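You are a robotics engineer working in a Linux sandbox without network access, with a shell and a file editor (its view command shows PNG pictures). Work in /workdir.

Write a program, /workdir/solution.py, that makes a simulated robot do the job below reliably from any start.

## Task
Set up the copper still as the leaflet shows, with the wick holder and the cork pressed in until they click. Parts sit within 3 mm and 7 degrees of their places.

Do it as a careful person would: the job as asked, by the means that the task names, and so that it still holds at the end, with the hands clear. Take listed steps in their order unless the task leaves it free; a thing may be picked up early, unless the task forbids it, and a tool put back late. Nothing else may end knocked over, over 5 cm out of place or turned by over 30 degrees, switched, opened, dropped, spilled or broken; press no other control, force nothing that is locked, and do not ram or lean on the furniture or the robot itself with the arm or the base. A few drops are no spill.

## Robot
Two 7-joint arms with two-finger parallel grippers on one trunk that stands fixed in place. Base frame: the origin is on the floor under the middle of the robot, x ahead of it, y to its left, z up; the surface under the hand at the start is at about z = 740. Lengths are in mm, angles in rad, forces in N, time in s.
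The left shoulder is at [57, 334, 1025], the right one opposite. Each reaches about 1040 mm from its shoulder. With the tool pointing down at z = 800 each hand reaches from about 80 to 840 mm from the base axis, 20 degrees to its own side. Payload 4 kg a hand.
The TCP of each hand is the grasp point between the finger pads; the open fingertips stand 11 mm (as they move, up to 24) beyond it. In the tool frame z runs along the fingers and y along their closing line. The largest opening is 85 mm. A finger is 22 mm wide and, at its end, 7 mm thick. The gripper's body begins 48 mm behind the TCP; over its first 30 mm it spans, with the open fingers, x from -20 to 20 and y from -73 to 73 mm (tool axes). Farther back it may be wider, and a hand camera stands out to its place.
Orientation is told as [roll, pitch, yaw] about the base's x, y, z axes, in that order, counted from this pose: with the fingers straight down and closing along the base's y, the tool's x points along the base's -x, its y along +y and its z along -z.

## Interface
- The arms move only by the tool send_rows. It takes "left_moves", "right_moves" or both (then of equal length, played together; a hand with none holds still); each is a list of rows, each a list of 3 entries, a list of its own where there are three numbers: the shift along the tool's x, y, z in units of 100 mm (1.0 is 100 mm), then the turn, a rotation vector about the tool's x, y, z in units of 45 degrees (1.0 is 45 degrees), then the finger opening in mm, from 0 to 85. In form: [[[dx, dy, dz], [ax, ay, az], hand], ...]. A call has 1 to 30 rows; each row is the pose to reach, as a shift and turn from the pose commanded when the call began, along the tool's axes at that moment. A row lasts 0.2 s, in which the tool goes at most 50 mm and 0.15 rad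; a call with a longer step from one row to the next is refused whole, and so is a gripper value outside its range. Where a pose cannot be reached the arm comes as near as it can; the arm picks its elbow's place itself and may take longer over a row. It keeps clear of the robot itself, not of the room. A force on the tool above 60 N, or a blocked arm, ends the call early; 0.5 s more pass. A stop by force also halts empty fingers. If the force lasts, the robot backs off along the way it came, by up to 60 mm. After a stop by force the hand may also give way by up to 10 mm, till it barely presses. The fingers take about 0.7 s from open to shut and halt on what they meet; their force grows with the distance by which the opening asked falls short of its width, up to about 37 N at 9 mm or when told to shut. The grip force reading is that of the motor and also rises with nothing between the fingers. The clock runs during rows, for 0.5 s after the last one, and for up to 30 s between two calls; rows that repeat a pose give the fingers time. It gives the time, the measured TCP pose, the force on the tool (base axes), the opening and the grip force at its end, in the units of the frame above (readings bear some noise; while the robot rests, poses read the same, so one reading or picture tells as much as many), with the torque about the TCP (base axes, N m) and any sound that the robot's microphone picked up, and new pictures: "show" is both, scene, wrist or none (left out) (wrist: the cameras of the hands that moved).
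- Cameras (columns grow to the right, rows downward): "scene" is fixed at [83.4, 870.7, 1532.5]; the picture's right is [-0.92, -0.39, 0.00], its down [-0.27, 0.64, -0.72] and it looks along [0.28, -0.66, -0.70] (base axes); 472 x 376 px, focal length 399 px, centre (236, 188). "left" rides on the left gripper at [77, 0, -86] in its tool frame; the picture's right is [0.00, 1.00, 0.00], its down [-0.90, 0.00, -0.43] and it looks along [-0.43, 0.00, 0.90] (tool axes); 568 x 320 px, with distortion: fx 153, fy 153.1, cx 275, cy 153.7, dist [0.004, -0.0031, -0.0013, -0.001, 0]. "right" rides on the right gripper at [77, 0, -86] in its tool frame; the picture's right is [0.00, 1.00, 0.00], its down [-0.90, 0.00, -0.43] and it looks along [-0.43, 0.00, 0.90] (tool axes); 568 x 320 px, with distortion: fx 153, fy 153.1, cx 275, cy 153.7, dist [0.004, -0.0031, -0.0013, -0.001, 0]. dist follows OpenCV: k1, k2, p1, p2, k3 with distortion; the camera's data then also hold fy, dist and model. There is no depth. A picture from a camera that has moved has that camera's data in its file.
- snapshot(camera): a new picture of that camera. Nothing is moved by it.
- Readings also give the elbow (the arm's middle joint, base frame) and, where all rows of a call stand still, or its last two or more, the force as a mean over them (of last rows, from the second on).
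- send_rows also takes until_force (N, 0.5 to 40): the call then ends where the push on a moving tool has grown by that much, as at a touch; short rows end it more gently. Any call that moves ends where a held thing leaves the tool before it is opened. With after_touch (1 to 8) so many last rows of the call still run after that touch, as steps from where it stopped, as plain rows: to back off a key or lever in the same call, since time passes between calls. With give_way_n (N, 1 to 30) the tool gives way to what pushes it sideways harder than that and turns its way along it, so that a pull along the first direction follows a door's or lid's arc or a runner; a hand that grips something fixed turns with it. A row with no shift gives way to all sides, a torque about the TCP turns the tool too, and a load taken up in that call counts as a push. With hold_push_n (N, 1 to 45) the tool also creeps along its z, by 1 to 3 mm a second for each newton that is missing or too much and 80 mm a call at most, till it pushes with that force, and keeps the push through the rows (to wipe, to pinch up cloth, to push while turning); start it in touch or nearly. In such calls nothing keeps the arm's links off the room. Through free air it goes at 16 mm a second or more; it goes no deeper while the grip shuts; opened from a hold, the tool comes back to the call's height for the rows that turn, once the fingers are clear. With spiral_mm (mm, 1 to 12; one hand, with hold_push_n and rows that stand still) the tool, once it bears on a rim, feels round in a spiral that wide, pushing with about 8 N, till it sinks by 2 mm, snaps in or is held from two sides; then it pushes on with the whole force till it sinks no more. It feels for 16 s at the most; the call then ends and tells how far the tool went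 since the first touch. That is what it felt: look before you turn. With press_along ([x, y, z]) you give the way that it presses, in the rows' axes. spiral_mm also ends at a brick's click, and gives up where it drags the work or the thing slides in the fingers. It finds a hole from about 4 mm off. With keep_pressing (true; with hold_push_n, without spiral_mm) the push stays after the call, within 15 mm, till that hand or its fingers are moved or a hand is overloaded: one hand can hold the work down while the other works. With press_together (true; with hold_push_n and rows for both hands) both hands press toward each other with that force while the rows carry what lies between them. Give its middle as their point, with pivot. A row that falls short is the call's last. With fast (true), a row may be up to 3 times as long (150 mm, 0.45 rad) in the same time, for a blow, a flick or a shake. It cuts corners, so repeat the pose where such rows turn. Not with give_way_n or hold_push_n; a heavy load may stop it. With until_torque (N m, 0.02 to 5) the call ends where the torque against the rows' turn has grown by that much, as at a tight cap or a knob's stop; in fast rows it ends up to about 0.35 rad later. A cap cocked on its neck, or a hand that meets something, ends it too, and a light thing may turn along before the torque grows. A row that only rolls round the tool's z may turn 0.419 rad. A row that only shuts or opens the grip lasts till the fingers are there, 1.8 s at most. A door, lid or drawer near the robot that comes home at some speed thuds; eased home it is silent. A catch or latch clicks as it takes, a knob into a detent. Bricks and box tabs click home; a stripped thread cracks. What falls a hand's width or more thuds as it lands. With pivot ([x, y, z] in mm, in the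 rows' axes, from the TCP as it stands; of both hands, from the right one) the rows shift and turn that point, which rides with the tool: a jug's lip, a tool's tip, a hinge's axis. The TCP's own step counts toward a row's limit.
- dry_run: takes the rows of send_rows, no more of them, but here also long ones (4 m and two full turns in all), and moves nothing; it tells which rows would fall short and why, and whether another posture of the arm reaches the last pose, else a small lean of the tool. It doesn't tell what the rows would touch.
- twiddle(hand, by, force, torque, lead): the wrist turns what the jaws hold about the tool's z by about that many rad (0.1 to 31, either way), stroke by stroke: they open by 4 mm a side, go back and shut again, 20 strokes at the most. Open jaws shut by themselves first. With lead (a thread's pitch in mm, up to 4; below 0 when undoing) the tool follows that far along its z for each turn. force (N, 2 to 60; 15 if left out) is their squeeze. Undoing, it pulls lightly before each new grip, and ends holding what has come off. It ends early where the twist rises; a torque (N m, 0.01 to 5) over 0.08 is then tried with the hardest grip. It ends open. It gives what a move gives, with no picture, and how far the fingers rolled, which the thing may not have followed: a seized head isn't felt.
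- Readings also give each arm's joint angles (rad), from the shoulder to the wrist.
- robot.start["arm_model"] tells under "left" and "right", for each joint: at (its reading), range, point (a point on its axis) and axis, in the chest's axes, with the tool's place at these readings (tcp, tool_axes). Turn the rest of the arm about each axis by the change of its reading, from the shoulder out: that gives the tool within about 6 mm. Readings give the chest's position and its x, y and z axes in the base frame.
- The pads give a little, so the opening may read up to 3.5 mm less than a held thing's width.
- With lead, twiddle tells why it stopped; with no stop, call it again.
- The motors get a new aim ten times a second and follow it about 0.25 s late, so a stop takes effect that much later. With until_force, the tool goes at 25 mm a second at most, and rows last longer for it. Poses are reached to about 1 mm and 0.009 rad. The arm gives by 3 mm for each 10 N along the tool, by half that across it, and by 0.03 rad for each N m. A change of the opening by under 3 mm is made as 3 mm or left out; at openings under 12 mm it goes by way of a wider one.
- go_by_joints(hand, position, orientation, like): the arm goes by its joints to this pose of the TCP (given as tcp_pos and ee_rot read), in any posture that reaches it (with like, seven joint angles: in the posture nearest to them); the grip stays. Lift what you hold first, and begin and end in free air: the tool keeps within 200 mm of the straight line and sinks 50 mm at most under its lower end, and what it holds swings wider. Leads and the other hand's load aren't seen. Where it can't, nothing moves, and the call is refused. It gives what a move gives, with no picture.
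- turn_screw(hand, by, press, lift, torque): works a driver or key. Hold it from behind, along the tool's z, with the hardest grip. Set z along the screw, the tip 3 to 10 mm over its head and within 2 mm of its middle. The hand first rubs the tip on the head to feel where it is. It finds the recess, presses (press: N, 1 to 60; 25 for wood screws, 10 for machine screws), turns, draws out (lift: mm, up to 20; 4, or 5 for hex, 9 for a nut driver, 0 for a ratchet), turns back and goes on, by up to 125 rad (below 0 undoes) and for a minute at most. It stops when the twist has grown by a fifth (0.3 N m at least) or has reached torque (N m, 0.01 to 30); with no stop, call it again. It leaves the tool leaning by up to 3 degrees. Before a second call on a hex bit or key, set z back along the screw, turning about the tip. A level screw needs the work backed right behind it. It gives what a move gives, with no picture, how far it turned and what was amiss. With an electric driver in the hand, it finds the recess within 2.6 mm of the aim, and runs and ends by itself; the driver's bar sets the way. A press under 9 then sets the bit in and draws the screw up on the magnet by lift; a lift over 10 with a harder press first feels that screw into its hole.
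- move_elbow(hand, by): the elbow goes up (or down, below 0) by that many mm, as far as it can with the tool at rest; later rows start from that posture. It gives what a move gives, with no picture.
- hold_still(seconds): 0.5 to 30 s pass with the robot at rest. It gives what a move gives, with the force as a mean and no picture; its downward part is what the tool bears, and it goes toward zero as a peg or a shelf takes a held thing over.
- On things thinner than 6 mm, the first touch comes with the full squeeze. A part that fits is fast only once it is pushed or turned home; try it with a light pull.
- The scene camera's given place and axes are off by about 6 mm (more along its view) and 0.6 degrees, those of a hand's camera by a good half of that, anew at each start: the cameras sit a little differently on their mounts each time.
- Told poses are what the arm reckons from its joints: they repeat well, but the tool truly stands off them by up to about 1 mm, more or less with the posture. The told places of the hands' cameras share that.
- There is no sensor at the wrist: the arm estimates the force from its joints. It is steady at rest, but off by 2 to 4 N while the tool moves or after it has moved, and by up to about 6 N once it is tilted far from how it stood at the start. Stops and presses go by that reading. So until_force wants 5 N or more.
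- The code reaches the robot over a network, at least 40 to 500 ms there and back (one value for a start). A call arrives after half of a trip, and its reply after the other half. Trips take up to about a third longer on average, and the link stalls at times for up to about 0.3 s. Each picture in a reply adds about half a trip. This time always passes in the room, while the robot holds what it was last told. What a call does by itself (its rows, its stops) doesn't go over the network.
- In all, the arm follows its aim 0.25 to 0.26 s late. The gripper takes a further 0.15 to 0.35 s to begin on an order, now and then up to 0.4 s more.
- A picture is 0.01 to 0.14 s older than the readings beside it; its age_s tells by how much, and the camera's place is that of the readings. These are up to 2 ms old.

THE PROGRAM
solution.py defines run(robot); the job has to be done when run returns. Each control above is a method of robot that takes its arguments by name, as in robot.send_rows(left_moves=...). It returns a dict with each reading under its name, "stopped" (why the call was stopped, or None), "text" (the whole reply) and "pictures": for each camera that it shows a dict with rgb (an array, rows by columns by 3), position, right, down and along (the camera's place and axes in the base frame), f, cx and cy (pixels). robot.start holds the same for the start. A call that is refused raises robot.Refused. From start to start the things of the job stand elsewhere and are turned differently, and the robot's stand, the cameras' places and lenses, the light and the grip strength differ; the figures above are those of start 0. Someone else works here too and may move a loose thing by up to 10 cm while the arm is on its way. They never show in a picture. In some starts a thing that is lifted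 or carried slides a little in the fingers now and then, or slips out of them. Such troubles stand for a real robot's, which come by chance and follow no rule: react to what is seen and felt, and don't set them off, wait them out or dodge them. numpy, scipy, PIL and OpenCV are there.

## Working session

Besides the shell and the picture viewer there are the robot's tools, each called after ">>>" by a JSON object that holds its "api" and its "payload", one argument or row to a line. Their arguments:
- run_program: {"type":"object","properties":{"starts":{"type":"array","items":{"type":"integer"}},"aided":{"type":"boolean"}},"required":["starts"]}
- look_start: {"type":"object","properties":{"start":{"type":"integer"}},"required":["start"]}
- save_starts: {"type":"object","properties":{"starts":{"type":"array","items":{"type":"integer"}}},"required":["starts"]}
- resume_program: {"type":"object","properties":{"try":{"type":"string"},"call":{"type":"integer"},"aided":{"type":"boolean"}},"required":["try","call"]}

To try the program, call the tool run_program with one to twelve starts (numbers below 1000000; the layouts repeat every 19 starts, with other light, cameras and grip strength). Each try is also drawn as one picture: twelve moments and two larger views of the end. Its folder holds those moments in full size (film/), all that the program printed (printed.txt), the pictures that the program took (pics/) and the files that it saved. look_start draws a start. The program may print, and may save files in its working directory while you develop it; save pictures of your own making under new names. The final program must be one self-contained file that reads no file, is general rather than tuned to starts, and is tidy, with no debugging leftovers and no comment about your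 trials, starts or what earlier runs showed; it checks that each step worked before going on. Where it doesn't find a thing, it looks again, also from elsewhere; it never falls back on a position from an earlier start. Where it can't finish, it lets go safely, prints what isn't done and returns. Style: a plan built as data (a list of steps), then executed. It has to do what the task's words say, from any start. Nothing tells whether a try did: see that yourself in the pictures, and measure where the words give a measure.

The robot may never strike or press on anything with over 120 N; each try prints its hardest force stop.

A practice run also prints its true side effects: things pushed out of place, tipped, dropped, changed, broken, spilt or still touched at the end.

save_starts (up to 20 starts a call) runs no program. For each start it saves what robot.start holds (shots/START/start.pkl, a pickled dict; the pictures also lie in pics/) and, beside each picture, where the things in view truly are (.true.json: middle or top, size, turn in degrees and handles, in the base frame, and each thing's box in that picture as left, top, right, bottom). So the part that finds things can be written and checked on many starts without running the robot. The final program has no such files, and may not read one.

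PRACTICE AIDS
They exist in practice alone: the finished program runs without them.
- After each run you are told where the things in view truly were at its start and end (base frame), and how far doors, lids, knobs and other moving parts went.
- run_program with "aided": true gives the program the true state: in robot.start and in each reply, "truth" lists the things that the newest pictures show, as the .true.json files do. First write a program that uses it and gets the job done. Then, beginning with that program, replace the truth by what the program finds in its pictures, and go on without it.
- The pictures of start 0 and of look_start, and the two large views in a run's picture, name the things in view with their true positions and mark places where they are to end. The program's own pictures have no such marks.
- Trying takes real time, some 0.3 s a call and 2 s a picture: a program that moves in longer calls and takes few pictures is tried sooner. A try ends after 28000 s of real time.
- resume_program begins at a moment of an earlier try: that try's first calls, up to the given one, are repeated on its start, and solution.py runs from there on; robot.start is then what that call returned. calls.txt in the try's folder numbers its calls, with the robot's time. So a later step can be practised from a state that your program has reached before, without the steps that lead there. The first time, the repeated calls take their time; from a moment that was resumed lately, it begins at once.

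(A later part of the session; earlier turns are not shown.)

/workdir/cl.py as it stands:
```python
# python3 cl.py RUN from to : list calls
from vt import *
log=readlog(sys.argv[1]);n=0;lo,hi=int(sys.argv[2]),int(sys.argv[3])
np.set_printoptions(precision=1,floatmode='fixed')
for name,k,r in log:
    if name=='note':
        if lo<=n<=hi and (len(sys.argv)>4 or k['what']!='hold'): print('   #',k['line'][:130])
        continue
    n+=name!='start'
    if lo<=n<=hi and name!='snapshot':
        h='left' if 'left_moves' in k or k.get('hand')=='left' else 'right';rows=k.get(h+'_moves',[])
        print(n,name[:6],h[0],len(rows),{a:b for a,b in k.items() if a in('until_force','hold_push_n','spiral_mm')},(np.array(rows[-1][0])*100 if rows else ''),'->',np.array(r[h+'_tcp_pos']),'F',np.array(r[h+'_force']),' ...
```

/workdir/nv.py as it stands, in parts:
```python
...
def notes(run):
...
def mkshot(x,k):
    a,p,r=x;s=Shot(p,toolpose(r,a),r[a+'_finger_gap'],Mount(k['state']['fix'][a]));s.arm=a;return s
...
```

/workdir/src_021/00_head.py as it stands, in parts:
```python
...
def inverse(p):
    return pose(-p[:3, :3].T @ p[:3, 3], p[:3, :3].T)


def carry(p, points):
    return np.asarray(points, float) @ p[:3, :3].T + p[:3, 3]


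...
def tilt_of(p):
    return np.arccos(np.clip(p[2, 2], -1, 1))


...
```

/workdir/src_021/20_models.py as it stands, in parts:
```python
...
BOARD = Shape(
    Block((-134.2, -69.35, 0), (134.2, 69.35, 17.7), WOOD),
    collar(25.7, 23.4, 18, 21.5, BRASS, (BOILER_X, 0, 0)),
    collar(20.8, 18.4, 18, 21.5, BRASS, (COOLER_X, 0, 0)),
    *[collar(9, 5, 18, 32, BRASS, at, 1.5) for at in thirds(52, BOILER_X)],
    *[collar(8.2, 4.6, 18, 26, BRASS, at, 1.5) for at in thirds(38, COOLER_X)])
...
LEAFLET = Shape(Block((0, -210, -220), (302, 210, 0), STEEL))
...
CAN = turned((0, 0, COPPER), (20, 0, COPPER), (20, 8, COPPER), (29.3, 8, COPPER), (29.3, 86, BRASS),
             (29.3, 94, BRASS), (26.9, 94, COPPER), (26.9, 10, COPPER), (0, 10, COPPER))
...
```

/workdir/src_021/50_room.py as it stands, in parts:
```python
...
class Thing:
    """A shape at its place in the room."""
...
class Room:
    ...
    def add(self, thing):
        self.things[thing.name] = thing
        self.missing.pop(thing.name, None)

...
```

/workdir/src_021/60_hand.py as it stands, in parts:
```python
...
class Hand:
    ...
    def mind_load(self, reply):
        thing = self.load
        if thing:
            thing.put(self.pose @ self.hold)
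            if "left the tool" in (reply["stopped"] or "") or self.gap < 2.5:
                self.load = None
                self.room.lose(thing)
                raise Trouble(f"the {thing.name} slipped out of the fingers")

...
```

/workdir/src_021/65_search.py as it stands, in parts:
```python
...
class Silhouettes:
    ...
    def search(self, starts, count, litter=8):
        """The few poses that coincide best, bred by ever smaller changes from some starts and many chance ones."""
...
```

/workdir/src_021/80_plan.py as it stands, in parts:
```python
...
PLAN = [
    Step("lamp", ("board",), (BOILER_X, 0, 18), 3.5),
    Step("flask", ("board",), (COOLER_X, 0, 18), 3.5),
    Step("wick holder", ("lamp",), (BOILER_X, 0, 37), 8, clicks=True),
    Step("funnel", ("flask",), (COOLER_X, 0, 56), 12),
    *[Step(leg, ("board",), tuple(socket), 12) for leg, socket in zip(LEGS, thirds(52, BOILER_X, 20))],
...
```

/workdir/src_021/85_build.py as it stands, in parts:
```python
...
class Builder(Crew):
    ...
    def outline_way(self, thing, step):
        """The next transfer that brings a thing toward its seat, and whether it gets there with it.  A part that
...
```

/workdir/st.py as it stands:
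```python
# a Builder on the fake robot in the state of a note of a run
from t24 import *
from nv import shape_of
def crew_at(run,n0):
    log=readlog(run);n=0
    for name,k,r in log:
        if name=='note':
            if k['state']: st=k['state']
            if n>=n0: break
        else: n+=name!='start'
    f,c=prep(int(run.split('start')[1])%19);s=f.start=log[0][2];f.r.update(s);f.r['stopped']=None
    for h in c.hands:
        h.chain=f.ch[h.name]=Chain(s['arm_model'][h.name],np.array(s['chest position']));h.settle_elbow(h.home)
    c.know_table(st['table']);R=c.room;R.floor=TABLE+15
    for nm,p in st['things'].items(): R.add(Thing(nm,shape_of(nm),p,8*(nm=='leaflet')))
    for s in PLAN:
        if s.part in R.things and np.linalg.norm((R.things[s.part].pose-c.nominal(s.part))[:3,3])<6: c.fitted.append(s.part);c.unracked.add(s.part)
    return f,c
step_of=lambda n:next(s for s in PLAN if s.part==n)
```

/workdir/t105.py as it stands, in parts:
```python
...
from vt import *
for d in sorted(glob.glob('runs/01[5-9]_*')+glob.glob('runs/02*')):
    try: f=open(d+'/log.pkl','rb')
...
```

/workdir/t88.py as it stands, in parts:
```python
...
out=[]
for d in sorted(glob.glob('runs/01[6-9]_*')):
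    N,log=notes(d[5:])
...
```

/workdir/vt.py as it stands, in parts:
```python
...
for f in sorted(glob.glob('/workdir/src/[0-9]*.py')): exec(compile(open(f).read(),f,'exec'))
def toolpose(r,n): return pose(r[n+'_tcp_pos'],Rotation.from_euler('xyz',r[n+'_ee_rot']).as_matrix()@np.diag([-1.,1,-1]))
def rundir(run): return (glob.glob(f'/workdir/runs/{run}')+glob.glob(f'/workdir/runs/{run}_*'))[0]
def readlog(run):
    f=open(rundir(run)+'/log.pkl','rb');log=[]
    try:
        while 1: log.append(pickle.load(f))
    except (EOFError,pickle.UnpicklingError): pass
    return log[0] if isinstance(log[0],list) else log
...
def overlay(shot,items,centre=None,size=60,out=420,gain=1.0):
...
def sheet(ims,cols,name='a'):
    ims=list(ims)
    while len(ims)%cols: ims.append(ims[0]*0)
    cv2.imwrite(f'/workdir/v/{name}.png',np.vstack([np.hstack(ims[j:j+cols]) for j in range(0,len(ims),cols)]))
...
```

View /workdir/runs/021_start394/film.png

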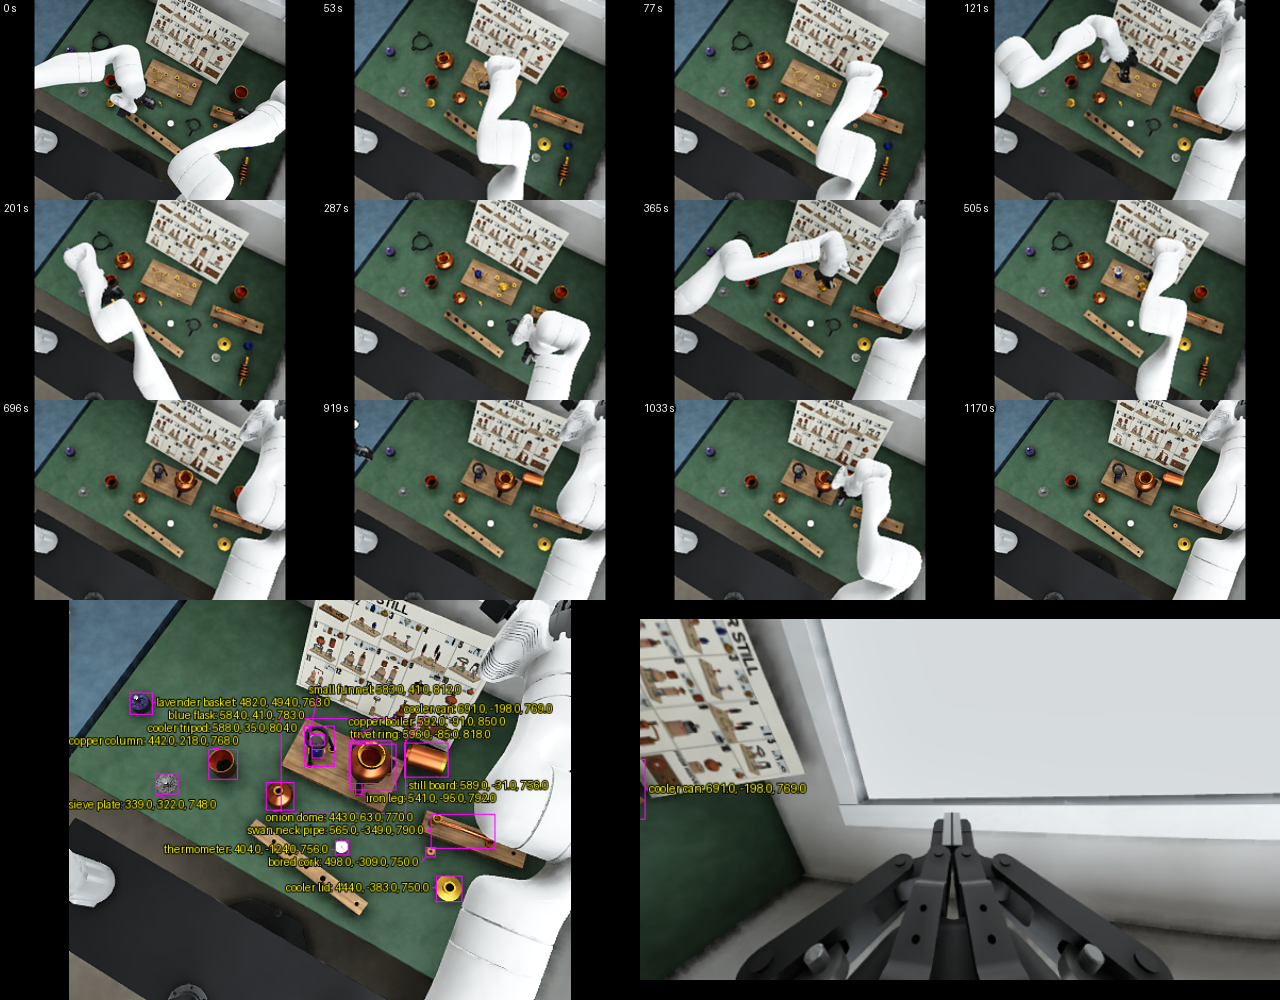

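```bash
cd /workdir && export OMP_NUM_THREADS=1 OPENBLAS_NUM_THREADS=1; sed -n '/STEP sieve/,$p' runs/021_start389/notes.txt | cut -c1-170; python3 cl.py 021_start389 410 420;  python3 nv.py 021_start389 examine 70 416 750
```

```text
403 STEP sieve
405 sight board 0.75 [0.2 0.2 0.2] -0.0
405 sight boiler 0.57 [0.5 0.5 0.0] 0.0
405 parent boiler [0.8 1.0]
409 sight sieve 0.7 [-0.7  1.3  0.0] 0.0
409 plan  right [1.3 0.0 0.7] tilts [0.0 0.0] w 12 27 22
411 hover 0.72 [ 0.6 -0.2  0.0]
413 grip [-0.0 -0.0  0.1] [ 0.1  0.0 -0.4] gap -0.1 [ 0.4 -0.7 -0.1]
413 gripped
415 hold  gap -0.1
416 TROUBLE the sieve slipped out of the fingers
429 seek sieve 0.41 [588.4  71.3 879.5] 0.0
435 leaning 0.31 0.45
435 examine sieve 0.45 [594.1  68.3 882.4] moved [ 5.7 -3.0  2.9] tilt [ 0.0 61.0 61.0]
442 leaning 0.33 0.47
442 examine sieve 0.47 [592.6  69.1 881.2] moved [-1.5  0.8 -1.2] tilt [61.0 95.0 80.0]
442 TROUBLE there is no way to take the sieve
448 leaning 0.43 0.44
448 examine sieve 0.43 [583.0  72.5 881.2] moved [-9.6  3.4  0.0] tilt [ 95.0  95.0 167.0]
452 sight sieve 0.55 [ 1.6 -1.2  0.0] -19.8
452 plan relay34 left [2.6 1.4 0.8] tilts [ 9.0 52.0] w 12 22 27
454 hover 0.47 [ 0.6 -0.9  0.1]
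457 TROUBLE the fingers met something on their way to the sieve
465 seek sieve 0.37 [581.3  77.0 879.5] 0.0
471 leaning 0.34 0.53
471 examine sieve 0.53 [592.0  71.4 892.3] moved [10.7 -5.6 12.8] tilt [ 0.0 76.0 76.0]
478 leaning 0.49 0.5
478 examine sieve 0.49 [593.0  71.0 892.3] moved [ 1.0 -0.4  0.0] tilt [76.0 76.0 27.0]
485 sight sieve 0.38 [-0.3  2.1  0.0] -20.1
485 plan relay17 right [2.1 0.7 0.8] tilts [ 6.0 56.0] w 12 27 27
487 hover 0.52 [-4.2 -0.7  0.4]
487 TROUBLE the sieve has been moved
498 seek sieve 0.25 [ 643.6 -140.1  765.3] 90.0
509 leaning 0.12 0.1
509 examine sieve 0.12 [ 637.8 -105.0  748.5] moved [ -5.8  35.2 -16.8] tilt [90.0  0.0 90.0]
552 seek sieve 0.28 [ 309.0 -487.8  765.3] 90.0
561 leaning 0.31 0.32
561 examine sieve 0.31 [ 286.9 -511.2  748.5] moved [-22.1 -23.4 -16.8] tilt [ 90.0 180.0  90.0]
561 seek sieve 0.26 [ 309.6 -526.5  765.3] 90.0
570 leaning 0.28 0.3
570 examine sieve 0.28 [ 285.0 -532.0  748.5] moved [-24.6  -5.5 -16.8] tilt [ 90.0 180.0  90.0]
614 seek sieve 0.23 [ 303.9 -506.4  765.3] 90.0
623 leaning 0.26 0.27
623 examine sieve 0.26 [ 299.9 -495.1  765.3] moved [-4.1 11.3  0.0] tilt [90.0 90.0  0.0]
623 seek sieve 0.23 [ 304.4 -535.6  765.3] 90.0
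630 leaning 0.25 0.3
630 examine sieve 0.3 [ 296.7 -519.2  782.4] moved [-7.7 16.3 17.2] tilt [ 90.0 120.0  31.0]
630 TROUBLE not found sieve
675 seek sieve 0.36 [585.5  77.5 879.5] 0.0
684 leaning 0.36 0.54
684 examine sieve 0.54 [591.6  71.1 885.6] moved [ 6.2 -6.4  6.1] tilt [ 0.0 89.0 89.0]
691 leaning 0.46 0.48
691 examine sieve 0.46 [592.0  70.6 885.6] moved [ 0.4 -0.5  0.0] tilt [89.0 89.0 15.0]
695 sight sieve 0.62 [2.8 3.6 0.0] -14.0
695 TROUBLE the sieve lies otherwise than it seemed
701 leaning 0.49 0.48
701 examine sieve 0.49 [592.5  70.7 885.6] moved [-1.7 -1.5  0.0] tilt [89.0 89.0 15.0]
705 sight sieve 0.58 [0.3 1.0 0.0] -3.1
705 TROUBLE the sieve lies otherwise than it seemed
711 leaning 0.45 0.47
711 examine sieve 0.45 [593.1  68.0 885.6] moved [ 0.4 -3.2  0.0] tilt [89.0 89.0 21.0]
718 sight sieve 0.33 [0.2 0.6 0.0] -14.6
718 plan relay17 right [3.9 2.3 1.7] tilts [26.0 55.0] w 50.6 60.6 65.6
720 hover 0.39 [-0.0  0.5 -0.2]
722 grip [-0.5  0.5 -0.3] [ 1.0  0.3 -7.4] gap -50.6 [ 3.5 -4.6  7.1]
724 TROUBLE the fingers did not get the sieve
735 seek sieve 0.41 [573.5  81.4 879.5] 0.0
742 leaning 0.31 0.4
742 examine sieve 0.4 [574.4  94.3 903.1] moved [ 0.9 12.9 23.6] tilt [ 0.0 28.0 28.0]
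782 seek sieve 0.45 [576.1  76.7 879.5] 0.0
792 leaning 0.35 0.36
792 examine sieve 0.35 [573.6  76.1 879.5] moved [-2.6 -0.6  0.0] tilt [0.0 0.0 0.0]
792 seek sieve 0.31 [ 305.8 -522.9  765.3] 90.0
802 leaning 0.3 0.31
802 examine sieve 0.3 [ 296.3 -533.9  750.4] moved [ -9.4 -11.0 -14.9] tilt [ 90.0 146.0 118.0]
802 seek sieve 0.29 [ 304.0 -345.5  765.3] 90.0
813 leaning 0.19 0.19
813 examine sieve 0.19 [ 286.7 -340.2  748.5] moved [-17.3   5.3 -16.8] tilt [ 90.0 180.0  90.0]
857 seek sieve 0.42 [576.2  79.8 879.5] 0.0
868 leaning 0.34 0.39
868 examine sieve 0.39 [564.4  96.5 876.4] moved [-11.8  16.7  -3.1] tilt [  0.0 142.0 142.0]
868 TROUBLE not found sieve
911 seek sieve 0.48 [573.4  76.8 879.5] 0.0
920 leaning 0.38 0.41
920 examine sieve 0.38 [578.2  77.2 879.5] moved [4.8 0.3 0.0] tilt [0.0 0.0 0.0]
920 seek sieve 0.22 [ 310.5 -505.6  765.3] 90.0
933 leaning 0.29 0.31
933 examine sieve 0.29 [ 295.2 -510.7  750.4] moved [-15.3  -5.1 -14.9] tilt [ 90.0 146.0 115.0]
976 seek sieve 0.48 [573.3  77.1 879.5] 0.0
986 leaning 0.36 0.38
986 examine sieve 0.36 [575.9  75.3 879.5] moved [ 2.6 -1.8  0.0] tilt [0.0 0.0 0.0]
986 seek sieve 0.32 [ 310.6 -521.8  765.3] 90.0
997 leaning 0.3 0.3
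997 examine sieve 0.3 [ 284.7 -524.4  748.5] moved [-25.9  -2.6 -16.8] tilt [ 90.0 180.0  90.0]
997 seek sieve 0.3 [ 310.7 -485.3  765.3] 90.0
1008 leaning 0.23 0.28
1008 examine sieve 0.28 [ 306.2 -513.6  779.8] moved [ -4.5 -28.3  14.5] tilt [ 90.0 114.0  24.0]
1008 TROUBLE not found sieve
1011 END fitted 11 cpu 484 t 2535.0
410 send_r r 4 {} [44.4 -1.3  0.5] -> [333.2 180.4 794.6] F [-0.5 -0.5 -0.9] g 27.3 t 871.3  []
   # 411 hover 0.72 [ 0.6 -0.2  0.0]
412 send_r r 5 {'until_force': 9} [ 0.0  0.0 25.0] -> [333.1 180.4 770.0] F [ 0.1 -1.1 -0.2] g 26.7 t 873.9  []
413 send_r r 1 {} [0.0 0.0 0.0] -> [333.2 180.5 770.5] F [ 0.4 -0.7 -0.1] g 11.9 t 875.5  []
   # 413 grip [-0.0 -0.0  0.1] [ 0.1  0.0 -0.4] gap -0.1 [ 0.4 -0.7 -0.1]
   # 413 gripped
414 send_r r 3 {} [  0.0   0.0 -30.4] -> [333.3 180.1 800.7] F [ 0.4  0.0 -2.0] g 11.9 t 877.1  []
416 send_r r 13 {} [  34.9  260.9 -139.0] -> [576.1  79.5 938.8] F [ 0.2 -0.4 -0.2] g 0.0 t 881.6 stopped in row 13 (right hand): the held thin []
   # 416 TROUBLE the sieve slipped out of the fingers
417 send_r r 1 {} [  0.0  -0.0 -10.0] -> [576.0  79.6 948.9] F [ 0.7 -0.1 -3.1] g 0.0 t 882.7  []
418 go_by_ r 0 {}  -> [576.0  79.6 948.9] F [ 0.7 -0.1 -2.9] g 0.0 t 883.8  []
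419 send_r r 12 {} [-404.6 -162.5 -120.4] -> [ 344.6 -289.9 1070.1] F [ 1.3 -0.5 -0.7] g 0.0 t 887.3  []
420 go_by_ r 0 {}  -> [ 662.3 -247.7 1443.8] F [ 1.9 -1.1  0.0] g 0.0 t 891.0  []
45
```

View /workdir/v/a.png

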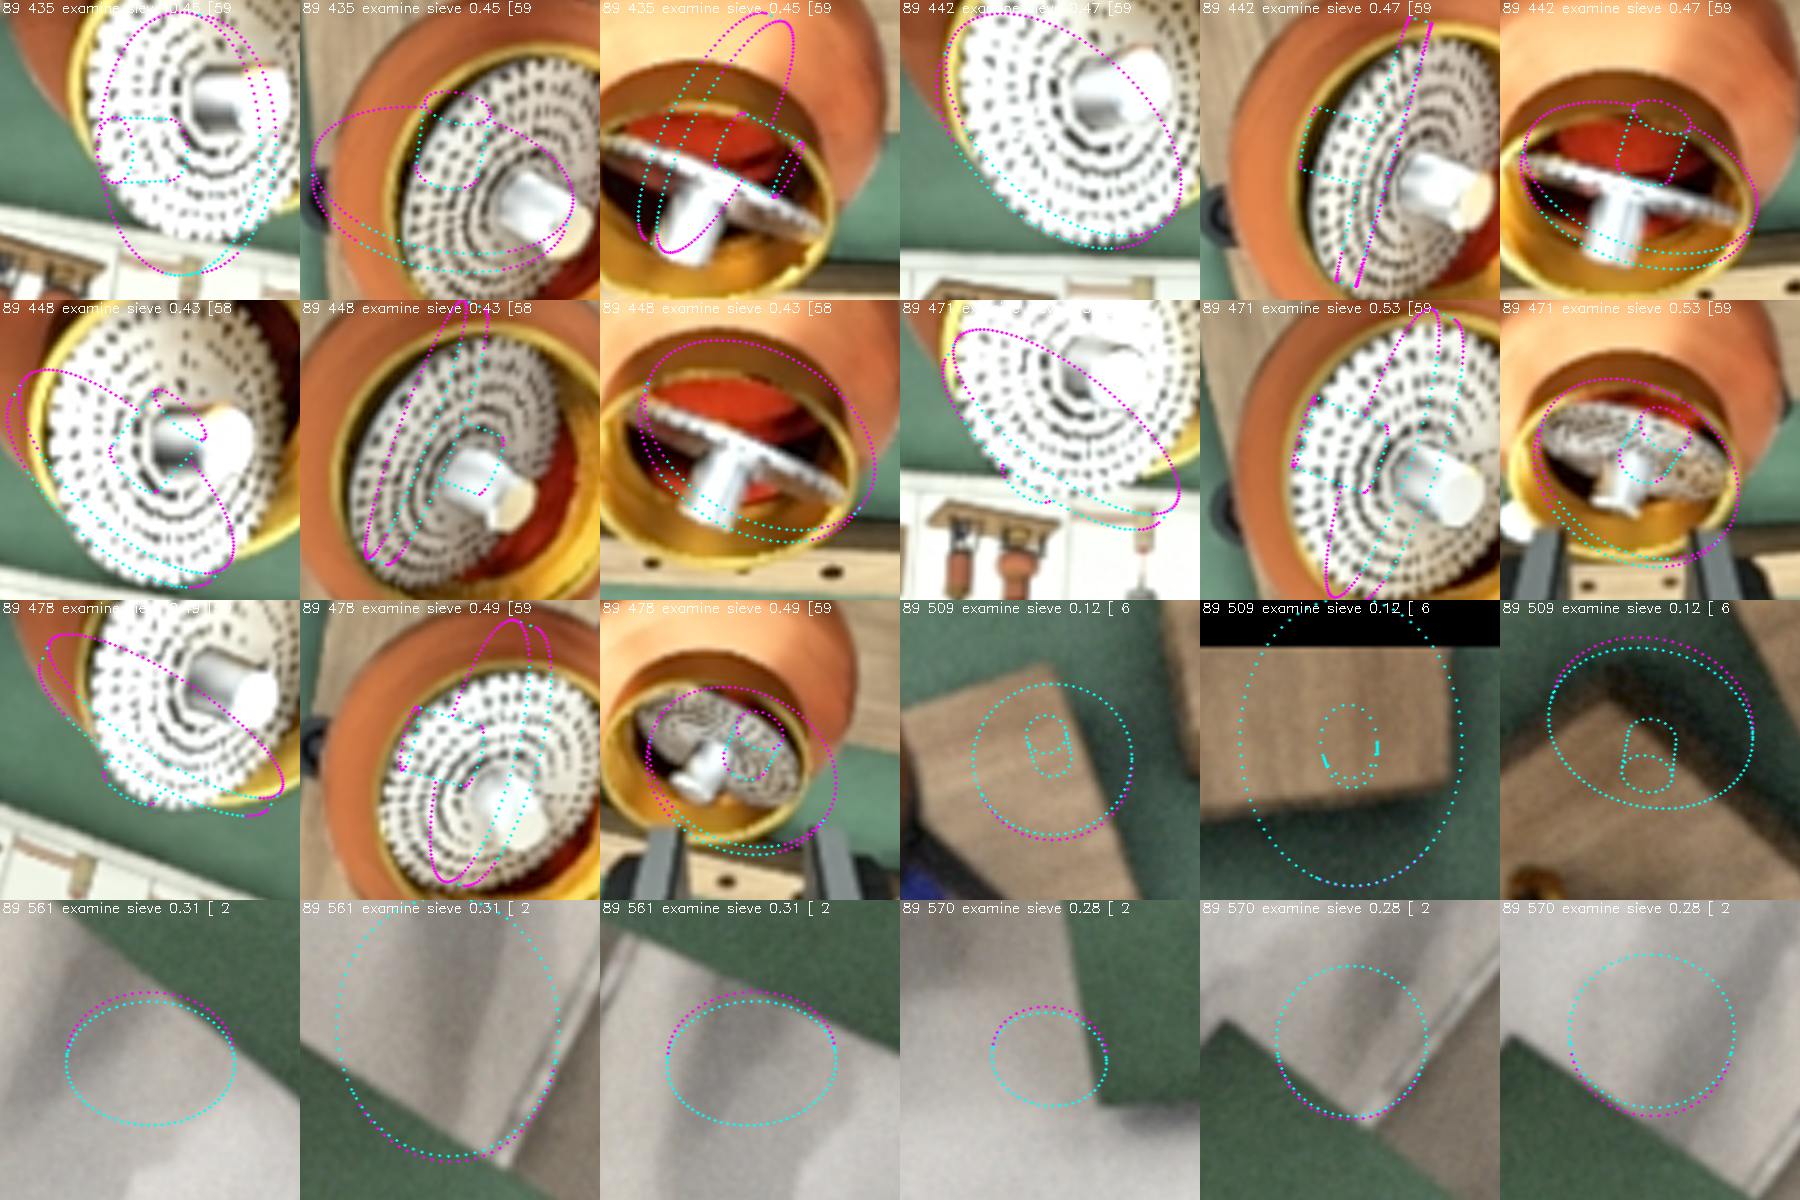

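```bash
cd /workdir && export OMP_NUM_THREADS=1 OPENBLAS_NUM_THREADS=1; cat > t106.py <<'E'
# all slip-outs: time since the grip, place, what was found
from vt import *
import re
for d in sorted(glob.glob('runs/01[6-9]_*')+glob.glob('runs/02*')):
    T=open(d+'/notes.txt').read()
    if 'slipped out' not in T: continue
    log=readlog(d[5:]);n=0;tg=None;last=None;L=T.split('\n')
    for name,k,r in log:
        if name!='note':
            n+=name!='start'
            if 't' in r: last=r
            if 'left the tool' in (r.get('stopped') or ''): ev=(n,r,k)
            continue
        if k['what']=='gripped': tg=last['t'];ng=n;h=list(k['state']['loads'])[-1];p0=np.array(last[h+'_tcp_pos'])
        if 'slipped out' in k['line']:
            part=re.search('the (.*) slipped',k['line'])[1];p=np.array(last[h+'_tcp_pos']);st=next(s for s in PLAN if s.part==part)
            goal=carry(k['state']['things']['board'],st.seat)
            ex=[l for l in L if l and int(l.split()[0])>n and ' examine '+part in l][:1]
            print(d[5:8],d[14:],part,'call+',n-ng,'dt',round(last['t']-tg,1),'from start',np.linalg.norm((p-p0)[:2]).round(),'up',(p-p0)[2].round(),'to goal',np.linalg.norm((p-goal)[:2]).round(),'|',re.sub(r'.*examine \D*','',ex[0])[:26] if ex else '', re.sub('.*tilt','',ex[0]) if ex else '','|',re.search(r'fitted \d+',T)[0] if 'END fitted' in T else '')
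E
python3 t106.py
```

```text
016 100 wick holder call+ 3 dt 4.6 from start 141.0 up 71.0 to goal 111.0 |   | fitted 20
016 105 wick holder call+ 1 dt 1.4 from start 1.0 up 30.0 to goal 250.0 |   | fitted 12
016 108 tripod call+ 3 dt 3.4 from start 0.0 up 159.0 to goal 267.0 |   | fitted 8
016 110 dome call+ 1 dt 1.5 from start 1.0 up 46.0 to goal 164.0 |   | fitted 16
016 95 second leg call+ 1 dt 1.4 from start 2.0 up 39.0 to goal 353.0 |   | fitted 5
017 201 lid call+ 1 dt 1.4 from start 0.0 up 41.0 to goal 428.0 | 0.76 [ 313.3 -216.0  749.8  [0.0 0.0 0.0] | fitted 20
017 205 trivet call+ 3 dt 3.4 from start 56.0 up 108.0 to goal 340.0 | 0.62 [690.7 351.2 745.9] m  [0.0 0.0 0.0] | fitted 20
017 205 trivet call+ 3 dt 3.1 from start 1.0 up 108.0 to goal 396.0 | 0.59 [695.7 374.8 745.9] m  [0.0 0.0 0.0] | fitted 20
017 205 sieve call+ 3 dt 4.5 from start 141.0 up 168.0 to goal 315.0 | 0.74 [470.2 363.1 748.5] m  [0.0 0.0 0.0] | fitted 20
017 205 coil call+ 1 dt 1.4 from start 1.0 up 35.0 to goal 473.0 | 0.6 [ 763.1 -560.4  760.5]  [90.0 90.0  1.0] | fitted 20
017 205 lid call+ 3 dt 5.6 from start 213.0 up 110.0 to goal 216.0 | 0.76 [ 560.0 -364.9  749.8  [0.0 0.0 0.0] | fitted 20
017 207 trivet call+ 3 dt 3.2 from start 0.0 up 107.0 to goal 397.0 | 0.65 [661.4 368.9 745.9] m  [0.0 0.0 0.0] | fitted 12
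017 207 trivet call+ 1 dt 1.7 from start 0.0 up 31.0 to goal 397.0 | 0.64 [656.7 356.2 745.9] m  [0.0 0.0 0.0] | fitted 12
017 207 can call+ 3 dt 4.0 from start 46.0 up 144.0 to goal 332.0 | 0.64 [ 304.5 -527.8  769.3  [90.0 90.0  1.0] | fitted 12
017 207 coil call+ 1 dt 1.2 from start 1.0 up 32.0 to goal 241.0 | 0.5 [ 647.3 -278.1  760.5]  [90.0 90.0  0.0] | fitted 12
018 300 lamp call+ 4 dt 5.2 from start 0.0 up 38.0 to goal 246.0 | 0.63 [408.9 209.4 756.6] m  [134.0 134.0   1.0] | fitted 17
018 300 first leg call+ 6 dt 8.4 from start 249.0 up 77.0 to goal 0.0 | 0.57 [644.0  20.0 796.1] m  [ 0.0 12.0 12.0] | fitted 17
018 300 basket call+ 4 dt 5.0 from start 1.0 up 20.0 to goal 291.0 | 0.68 [445.5 273.5 763.0] m  [0.0 0.0 0.0] | fitted 17
018 300 pipe call+ 6 dt 8.4 from start 158.0 up 214.0 to goal 179.0 | 0.51 [ 678.6 -221.8  750.1  [90.0 90.0  0.0] | fitted 17
018 301 flask call+ 6 dt 7.0 from start 1.0 up 121.0 to goal 294.0 | 0.74 [ 598.8 -275.4  765.0  [0.0 0.0 0.0] | fitted 20
018 301 tripod call+ 6 dt 8.4 from start 57.0 up 116.0 to goal 117.0 | 0.61 [555.6 -88.7 786.0] m  [0.0 0.0 0.0] | fitted 20
018 301 can call+ 6 dt 6.8 from start 0.0 up 99.0 to goal 435.0 | 0.56 [ 593.4 -496.8  769.3  [90.0 90.0  1.0] | fitted 20
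018 301 dome call+ 6 dt 6.4 from start 1.0 up 127.0 to goal 273.0 | 0.73 [434.0 376.7 770.0] m  [0.0 0.0 0.0] | fitted 20
018 301 cork call+ 6 dt 7.9 from start 163.0 up 162.0 to goal 297.0 | 0.6 [ 519.7 -109.7  749.4]  [90.0 90.0  1.0] | fitted 20
018 302 trivet call+ 6 dt 9.5 from start 286.0 up 108.0 to goal 37.0 | 0.36 [562.2 100.3 745.9] m  [0.0 0.0 0.0] | fitted 7
018 303 wick holder call+ 6 dt 8.5 from start 49.0 up 60.0 to goal 270.0 | 0.7 [285.0 185.4 749.0] mo  [90.0 90.0  0.0] | fitted 20
018 303 boiler call+ 6 dt 7.5 from start 0.0 up 108.0 to goal 188.0 | 0.75 [576.4 231.2 774.5] m  [0.0 0.0 0.0] | fitted 20
018 303 coil call+ 6 dt 9.4 from start 237.0 up 203.0 to goal 292.0 | 0.6 [ 510.7 -438.3  760.5]  [90.0 90.0  0.0] | fitted 20
018 303 lid call+ 6 dt 8.1 from start 0.0 up 242.0 to goal 345.0 | 0.66 [ 392.0 -464.9  749.8  [180.0 180.0   0.0] | fitted 20
018 303 cork call+ 6 dt 7.9 from start 0.0 up 256.0 to goal 136.0 | 0.55 [397.2 -36.0 749.4] m  [90.0 90.0  0.0] | fitted 20
018 304 lamp call+ 6 dt 8.2 from start 310.0 up 91.0 to goal 242.0 | 0.49 [529.6 286.4 756.6] m  [ 90.0 134.0 136.0] | fitted 17
018 304 wick holder call+ 3 dt 3.1 from start 104.0 up 49.0 to goal 117.0 | 0.72 [407.8 171.1 752.5] m  [0.0 0.0 0.0] | fitted 17
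018 304 trivet call+ 3 dt 3.0 from start 0.0 up 133.0 to goal 438.0 | 0.59 [607.0 520.9 745.9] m  [0.0 0.0 0.0] | fitted 17
018 304 trivet call+ 1 dt 1.4 from start 1.0 up 30.0 to goal 425.0 | 0.6 [596.0 509.1 745.9] mo  [0.0 0.0 0.0] | fitted 17
018 304 can call+ 6 dt 8.5 from start 67.0 up 179.0 to goal 368.0 | 0.68 [330.9 -56.9 769.3] m  [90.0 90.0  0.0] | fitted 17
018 304 sieve call+ 6 dt 8.5 from start 239.0 up 171.0 to goal 134.0 | 0.72 [423.3 127.1 748.5] m  [0.0 0.0 0.0] | fitted 17
018 304 basket call+ 6 dt 10.4 from start 181.0 up 250.0 to goal 300.0 | 0.7 [434.5 516.1 763.0] mo  [0.0 0.0 0.0] | fitted 17
018 304 dome call+ 1 dt 1.3 from start 0.0 up 30.0 to goal 517.0 | 0.78 [296.2 512.3 770.0] m  [0.0 0.0 0.0] | fitted 17
018 304 dome call+ 1 dt 1.3 from start 0.0 up 31.0 to goal 517.0 | 0.77 [296.7 511.8 770.0] m  [0.0 0.0 0.0] | fitted 17
018 304 pipe call+ 6 dt 7.8 from start 0.0 up 282.0 to goal 272.0 | 0.58 [ 473.8 -177.1  750.1  [90.0 90.0  0.0] | fitted 17
018 305 flask call+ 6 dt 8.6 from start 101.0 up 58.0 to goal 137.0 | 0.03 [294.5 593.5 765.0] m  [90.0  0.0 90.0] | fitted 1
018 306 funnel call+ 6 dt 11.4 from start 319.0 up 127.0 to goal 105.0 | 0.27 [ 296.7 -376.8  751.5  [ 0.0 62.0 62.0] | fitted 3
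018 307 trivet call+ 6 dt 9.5 from start 374.0 up 108.0 to goal 15.0 |   | fitted 7
019 308 coil call+ 1 dt 2.0 from start 1.0 up 61.0 to goal 122.0 | 0.57 [529.9 -85.7 760.5] m  [90.0 90.0  0.0] | fitted 17
019 308 pipe call+ 6 dt 8.6 from start 42.0 up 237.0 to goal 207.0 | 0.52 [471.3 -69.8 750.1] m  [90.0 90.0  4.0] | fitted 17
019 309 lamp call+ 1 dt 1.3 from start 0.0 up 30.0 to goal 342.0 | 0.72 [402.7 197.2 753.5] m  [0.0 0.0 0.0] | fitted 3
019 309 funnel call+ 6 dt 8.8 from start 203.0 up 92.0 to goal 137.0 | 0.5 [ 518.1 -174.4  750.1]  [ 0.0 32.0 32.0] | fitted 3
019 310 wick holder call+ 5 dt 13.1 from start 173.0 up 32.0 to goal 412.0 | 0.67 [434.4 450.9 749.0] m  [90.0 90.0  4.0] | fitted 12
019 310 trivet call+ 6 dt 6.2 from start 0.0 up 82.0 to goal 446.0 | 0.59 [662.8 461.0 745.9] m  [0.0 0.0 0.0] | fitted 12
019 310 coil call+ 3 dt 4.0 from start 81.0 up 47.0 to goal 355.0 | 0.14 [ 623.1 -170.7  796.0  [ 90.0 108.0 143.0] | fitted 12
019 311 sieve call+ 3 dt 5.4 from start 330.0 up 184.0 to goal 10.0 | 0.65 [442.6 186.5 750.4] m  [146.0 146.0   0.0] | fitted 17
019 311 coil call+ 6 dt 7.2 from start 99.0 up 142.0 to goal 220.0 | 0.6 [ 492.9 -185.2  760.5]  [90.0 90.0  1.0] | fitted 17
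019 311 pipe call+ 5 dt 5.9 from start 1.0 up 81.0 to goal 247.0 | 0.45 [ 578.4 -244.9  792.2  [ 0.0 18.0 18.0] | fitted 17
019 312 tripod call+ 3 dt 5.3 from start 138.0 up 114.0 to goal 1.0 | 0.5 [624.5  14.2 803.7] mo  [0.0 0.0 0.0] | fitted 17
019 312 boiler call+ 4 dt 6.0 from start 1.0 up 30.0 to goal 215.0 | 0.77 [708.7 335.4 774.5] m  [0.0 0.0 0.0] | fitted 17
019 312 basket call+ 3 dt 5.8 from start 222.0 up 215.0 to goal 232.0 | 0.67 [580.9 415.3 763.0] m  [0.0 0.0 0.0] | fitted 17
019 312 pipe call+ 6 dt 8.5 from start 0.0 up 242.0 to goal 269.0 | 0.32 [ 722.8 -144.3  780.6  [90.0 90.0  2.0] | fitted 17
019 313 column call+ 6 dt 7.4 from start 0.0 up 184.0 to goal 407.0 | 0.72 [455.2 442.5 769.0] m  [90.0 90.0  0.0] | fitted 17
019 313 pipe call+ 6 dt 8.3 from start 63.0 up 237.0 to goal 182.0 | 0.37 [ 604.4 -151.9  750.1  [90.0 90.0  3.0] | fitted 17
019 314 pipe call+ 6 dt 9.4 from start 0.0 up 216.0 to goal 294.0 | 0.53 [ 769.0 -367.1  790.1  [  0.0 101.0 101.0] | fitted 17
019 315 second leg call+ 6 dt 7.9 from start 143.0 up 77.0 to goal 0.0 | 0.45 [422.1  93.0 792.0] m  [0.0 0.0 0.0] | fitted 17
019 315 pipe call+ 6 dt 8.9 from start 179.0 up 276.0 to goal 41.0 | 0.47 [589.7  77.5 767.8] m  [90.0 90.0  0.0] | fitted 17
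019 315 pipe call+ 4 dt 10.1 from start 165.0 up 123.0 to goal 60.0 |   | fitted 17
020 382 boiler call+ 1 dt 1.6 from start 0.0 up 30.0 to goal 179.0 | 0.76 [638.6 251.1 774.5] m  [0.0 0.0 0.0] | fitted 20
020 383 third leg call+ 3 dt 3.7 from start 8.0 up 38.0 to goal 118.0 | 0.64 [399.2 117.2 786.0] m  [0.0 0.0 0.0] | fitted 20
020 383 coil call+ 3 dt 5.8 from start 180.0 up 216.0 to goal 213.0 | 0.55 [ 558.3 -299.8  760.5  [90.0 90.0  2.0] | fitted 20
020 386 coil call+ 1 dt 1.7 from start 1.0 up 51.0 to goal 434.0 | 0.04 [ 572.3 -368.5  760.5  [ 90.0  90.0 180.0] | fitted 12
020 387 column call+ 1 dt 2.5 from start 0.0 up 62.0 to goal 283.0 | 0.74 [361.4 300.2 769.0] m  [90.0 90.0  0.0] | fitted 20
020 388 can call+ 3 dt 3.6 from start 42.0 up 144.0 to goal 217.0 | 0.72 [ 647.9 -251.4  787.0  [0.0 0.0 0.0] | fitted 20
020 388 coil call+ 1 dt 1.4 from start 1.0 up 49.0 to goal 271.0 | 0.67 [ 539.3 -273.2  760.5  [90.0 90.0  2.0] | fitted 20
020 388 lid call+ 3 dt 6.1 from start 209.0 up 252.0 to goal 209.0 | 0.73 [ 547.0 -214.1  749.8  [0.0 0.0 0.0] | fitted 20
021 389 sieve call+ 3 dt 6.1 from start 263.0 up 168.0 to goal 0.0 | 0.45 [594.1  68.3 882.4] m  [ 0.0 61.0 61.0] | fitted 11
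021 391 column call+ 3 dt 4.3 from start 3.0 up 185.0 to goal 148.0 | 0.69 [464.5 266.7 768.0] m  [0.0 0.0 0.0] | fitted 20
021 391 dome call+ 3 dt 6.0 from start 284.0 up 226.0 to goal 175.0 | 0.74 [448.7 358.2 770.0] m  [0.0 0.0 0.0] | fitted 20
021 394 can call+ 3 dt 5.9 from start 313.0 up 169.0 to goal 75.0 | 0.17 [433.3  60.3 795.3] m  [ 90.0  90.0 122.0] | fitted 10
021 396 can call+ 1 dt 1.6 from start 0.0 up 30.0 to goal 436.0 | 0.64 [ 654.2 -434.7  787.0  [0.0 0.0 0.0] | fitted 20
```

```bash
cd /workdir/runs/021_start394 && ls -la . | head -20; ls pics | head -8; ls pics | wc -l; head -c 1500 calls.txt; echo; sed -n 360,366p calls.txt | cut -c1-400; cat pics/$(ls pics | grep json | sed -n 9p); df -h /workdir | tail -1
```

```text
total 117012
drwxr-xr-x   4 agent agent      4096 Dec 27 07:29 .
drwxr-xr-x 106 agent agent      4096 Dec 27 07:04 ..
-rw-r--r--   1 agent agent     12541 Jan  1  1970 calls.txt
drwxr-xr-x   2 agent agent      4096 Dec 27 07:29 film
-rw-r--r--   1 agent agent   1402039 Jan  1  1970 film.png
-rw-r--r--   1 agent agent 118202603 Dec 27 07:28 log.pkl
-rw-r--r--   1 agent agent      7692 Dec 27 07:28 notes.txt
drwxr-xr-x   2 agent agent     20480 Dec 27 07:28 pics
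-rw-r--r--   1 agent agent       400 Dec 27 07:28 printed.txt
-rw-r--r--   1 agent agent    141706 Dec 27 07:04 solution.py
000_left.json
000_left.png
000_right.json
000_right.png
000_scene.json
000_scene.png
001_left.json
001_left.png
426
1 0.2 s snapshot
2 0.6 s snapshot
3 4.0 s go_by_joints
4 4.2 s snapshot
5 17.2 s go_by_joints
6 17.4 s snapshot
7 21.5 s go_by_joints
8 24.9 s send_rows
9 25.2 s snapshot
10 28.8 s send_rows
11 32.4 s go_by_joints
12 36.0 s go_by_joints
13 39.0 s send_rows
14 39.3 s snapshot
15 46.3 s send_rows
16 46.6 s snapshot
17 49.6 s send_rows
18 49.9 s snapshot
19 53.3 s send_rows
20 53.6 s snapshot
21 57.0 s send_rows
22 57.3 s snapshot
23 60.3 s send_rows
24 62.9 s go_by_joints
25 63.2 s snapshot
26 66.5 s send_rows
27 66.7 s snapshot
28 68.8 s send_rows
29 69.1 s snapshot
30 71.5 s send_rows
31 71.8 s snapshot
32 74.0 s send_rows
33 74.3 s snapshot
34 76.3 s send_rows
35 76.6 s snapshot
36 78.6 s send_rows
37 78.9 s snapshot
38 81.2 s send_rows
39 81.5 s snapshot
40 83.5 s send_rows
41 83.8 s snapshot
42 85.8 s send_rows
43 86.1 s snapshot
44 91.7 s send_rows
45 94.1 s send_rows
46 97.7 s go_by_joints
47 101.3 s go_by_joints
48 105.7 s send_rows
49 106.0 s snapshot
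50 109.8 s send_rows
51 110.1 s snapshot
52 113.6 s send_rows
53 113.9 s snapshot
54 117.3 s send_rows
55 117.6 s snapshot
56 120.6 s send_rows
57 120.9 s snapshot
58 124.9 s send_rows
59 125.2 s snapshot
60 127.2 s send_rows
61 129.7 s go_by_joints
62 130.0 s snapshot
63 132.7 s send_rows
64 133.0 s snapshot
65 135.0 s send_rows
66 135.3 s snapshot
67 138.1 s send_rows
68 138.4 s snapshot
69 140.4 s send_rows
70 140.7 s snapshot
71 142.7 s send_rows
72 143.0 s snapshot
73 145.8 s send_rows
74 146.1 s snapshot
75 148.2 s 
360 715.2 s send_rows
361 717.2 s send_rows
362 718.6 s send_rows
363 718.9 s snapshot
364 723.1 s send_rows
365 724.1 s send_rows
366 725.2 s go_by_joints
{"position": [484.5, -260.0, 1172.4], "right": [0.3934, -0.9194, 0.0026], "down": [-0.918, -0.393, -0.0537], "along": [0.0504, 0.0187, -0.9985], "f": 153.0, "cx": 275.0, "cy": 153.7, "fy": 153.1, "dist": [0.004, -0.0031, -0.0013, -0.001, 0], "model": "radial", "age_s": 0.036}/dev/vda        252G   17G   65G  20% /
```

```bash
cd /workdir && export OMP_NUM_THREADS=1 OPENBLAS_NUM_THREADS=1; cat > t107.py <<'E'
from st import *
from nv import notes,mkshot
N,log=notes('021_start394')
n,k,pics=[x for x in N if x[0]==433 and x[1]['what']=='examine'][0]
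P=k['show'][0][1];L=k['state']['things']['leaflet'];print(L,carry(inverse(L),carry(P,CAN.middle)))
ims=[overlay(mkshot(x,k),[(CAN,P),(LEAFLET,L),(BOARD,k['state']['things']['board'])],carry(P,CAN.middle),260,520) for x in pics];sheet(ims,3)
f,c=crew_at('021_start394',433);th=Thing('can',CAN,P);c.room.add(th)
hull=cv2.convexHull(np.ascontiguousarray(c.room.things['leaflet'].body.points[:,:2]));print(cv2.pointPolygonTest(hull,tuple(map(float,th.middle[:2])),True))
print('gap to leaflet',cKDTree(c.room.things['leaflet'].body.points).query(th.body.points)[0].min())
t=time.time()
try: w,fin=c.outline_way(th,step_of('can'));print(w.hand.name,w.cost,w.hold.cost,w.start.cost,w.end.cost,np.degrees(tilt_of(w.end.place)))
except Trouble as e: print(e)
print(time.time()-t)
E
python3 t107.py | grep -v LEEWAY
```

```text
[[  0.51   0.07  -0.86 699.95]
 [ -0.03   1.     0.06 -17.29]
 [  0.86   0.     0.51 750.  ]
 [  0.     0.     0.     1.  ]] [  17.56 -182.87    7.57]Traceback (most recent call last):
  File "/workdir/t107.py", line 6, in <module>
    ims=[overlay(mkshot(x,k),[(CAN,P),(LEAFLET,L),(BOARD,k['state']['things']['board'])],carry(P,CAN.middle),260,520) for x in pics];sheet(ims,3)
                 ~~~~~~^^^^^
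  File "/workdir/nv.py", line 16, in mkshot
    a,p,r=x;s=Shot(p,toolpose(r,a),r[a+'_finger_gap'],Mount(k['state']['fix'][a]));s.arm=a;return s
              ~~~~^^^^^^^^^^^^^^^^^^^^^^^^^^^^^^^^^^^^^^^^^^^^^^^^^^^^^^^^^^^^^^^^
TypeError: <lambda>() missing 1 required positional argument: 'h'
```

View /workdir/v/a.png

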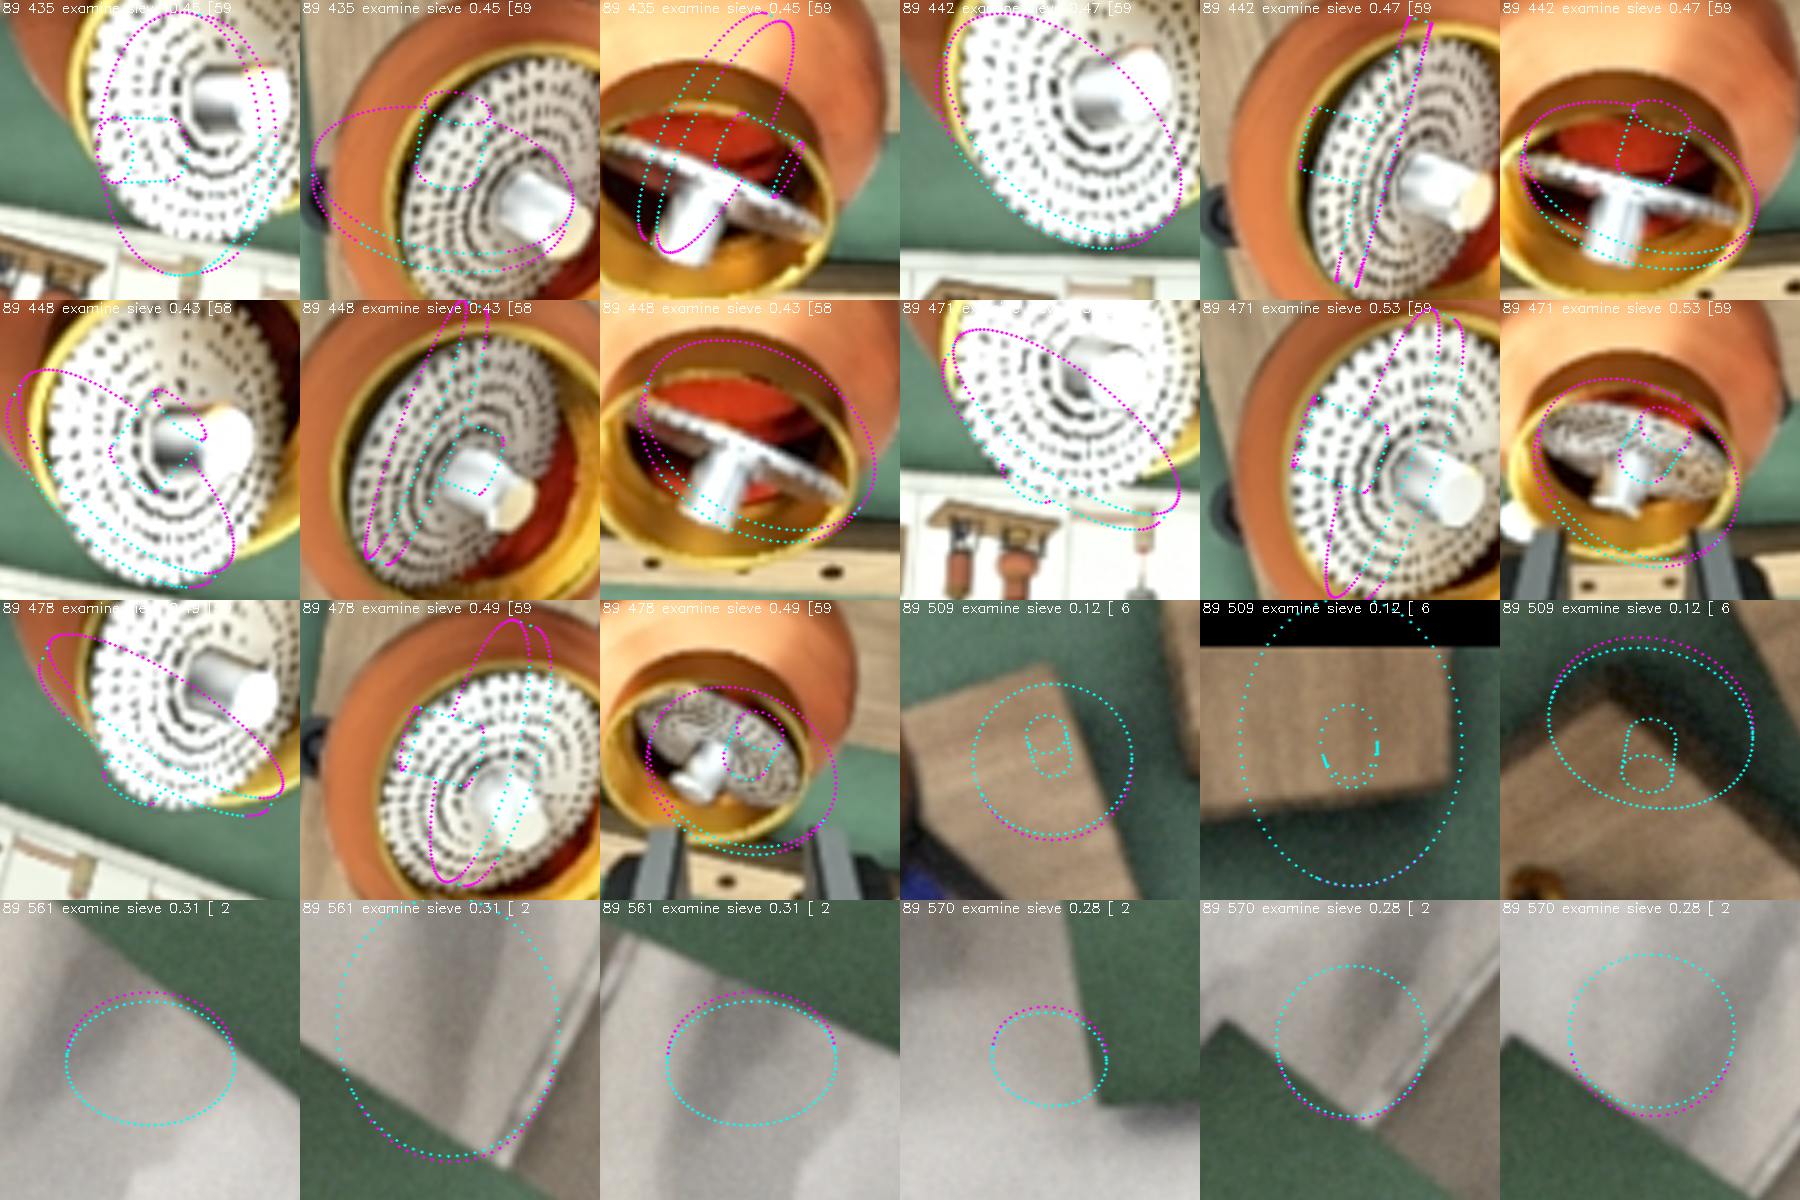

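```bash
cd /workdir && export OMP_NUM_THREADS=1 OPENBLAS_NUM_THREADS=1; sed -i 's/^from st import \*/import vt;RS=vt.Shot\nfrom st import *\nimport nv;nv.Shot=RS/' t107.py; python3 t107.py | grep -v LEEWAY
```

```text
[[  0.51   0.07  -0.86 699.95]
 [ -0.03   1.     0.06 -17.29]
 [  0.86   0.     0.51 750.  ]
 [  0.     0.     0.     1.  ]] [  17.56 -182.87    7.57]
2.362410752003548
gap to leaflet 0.7986541438501655
there is no way to take the can
17.57006335258484
```

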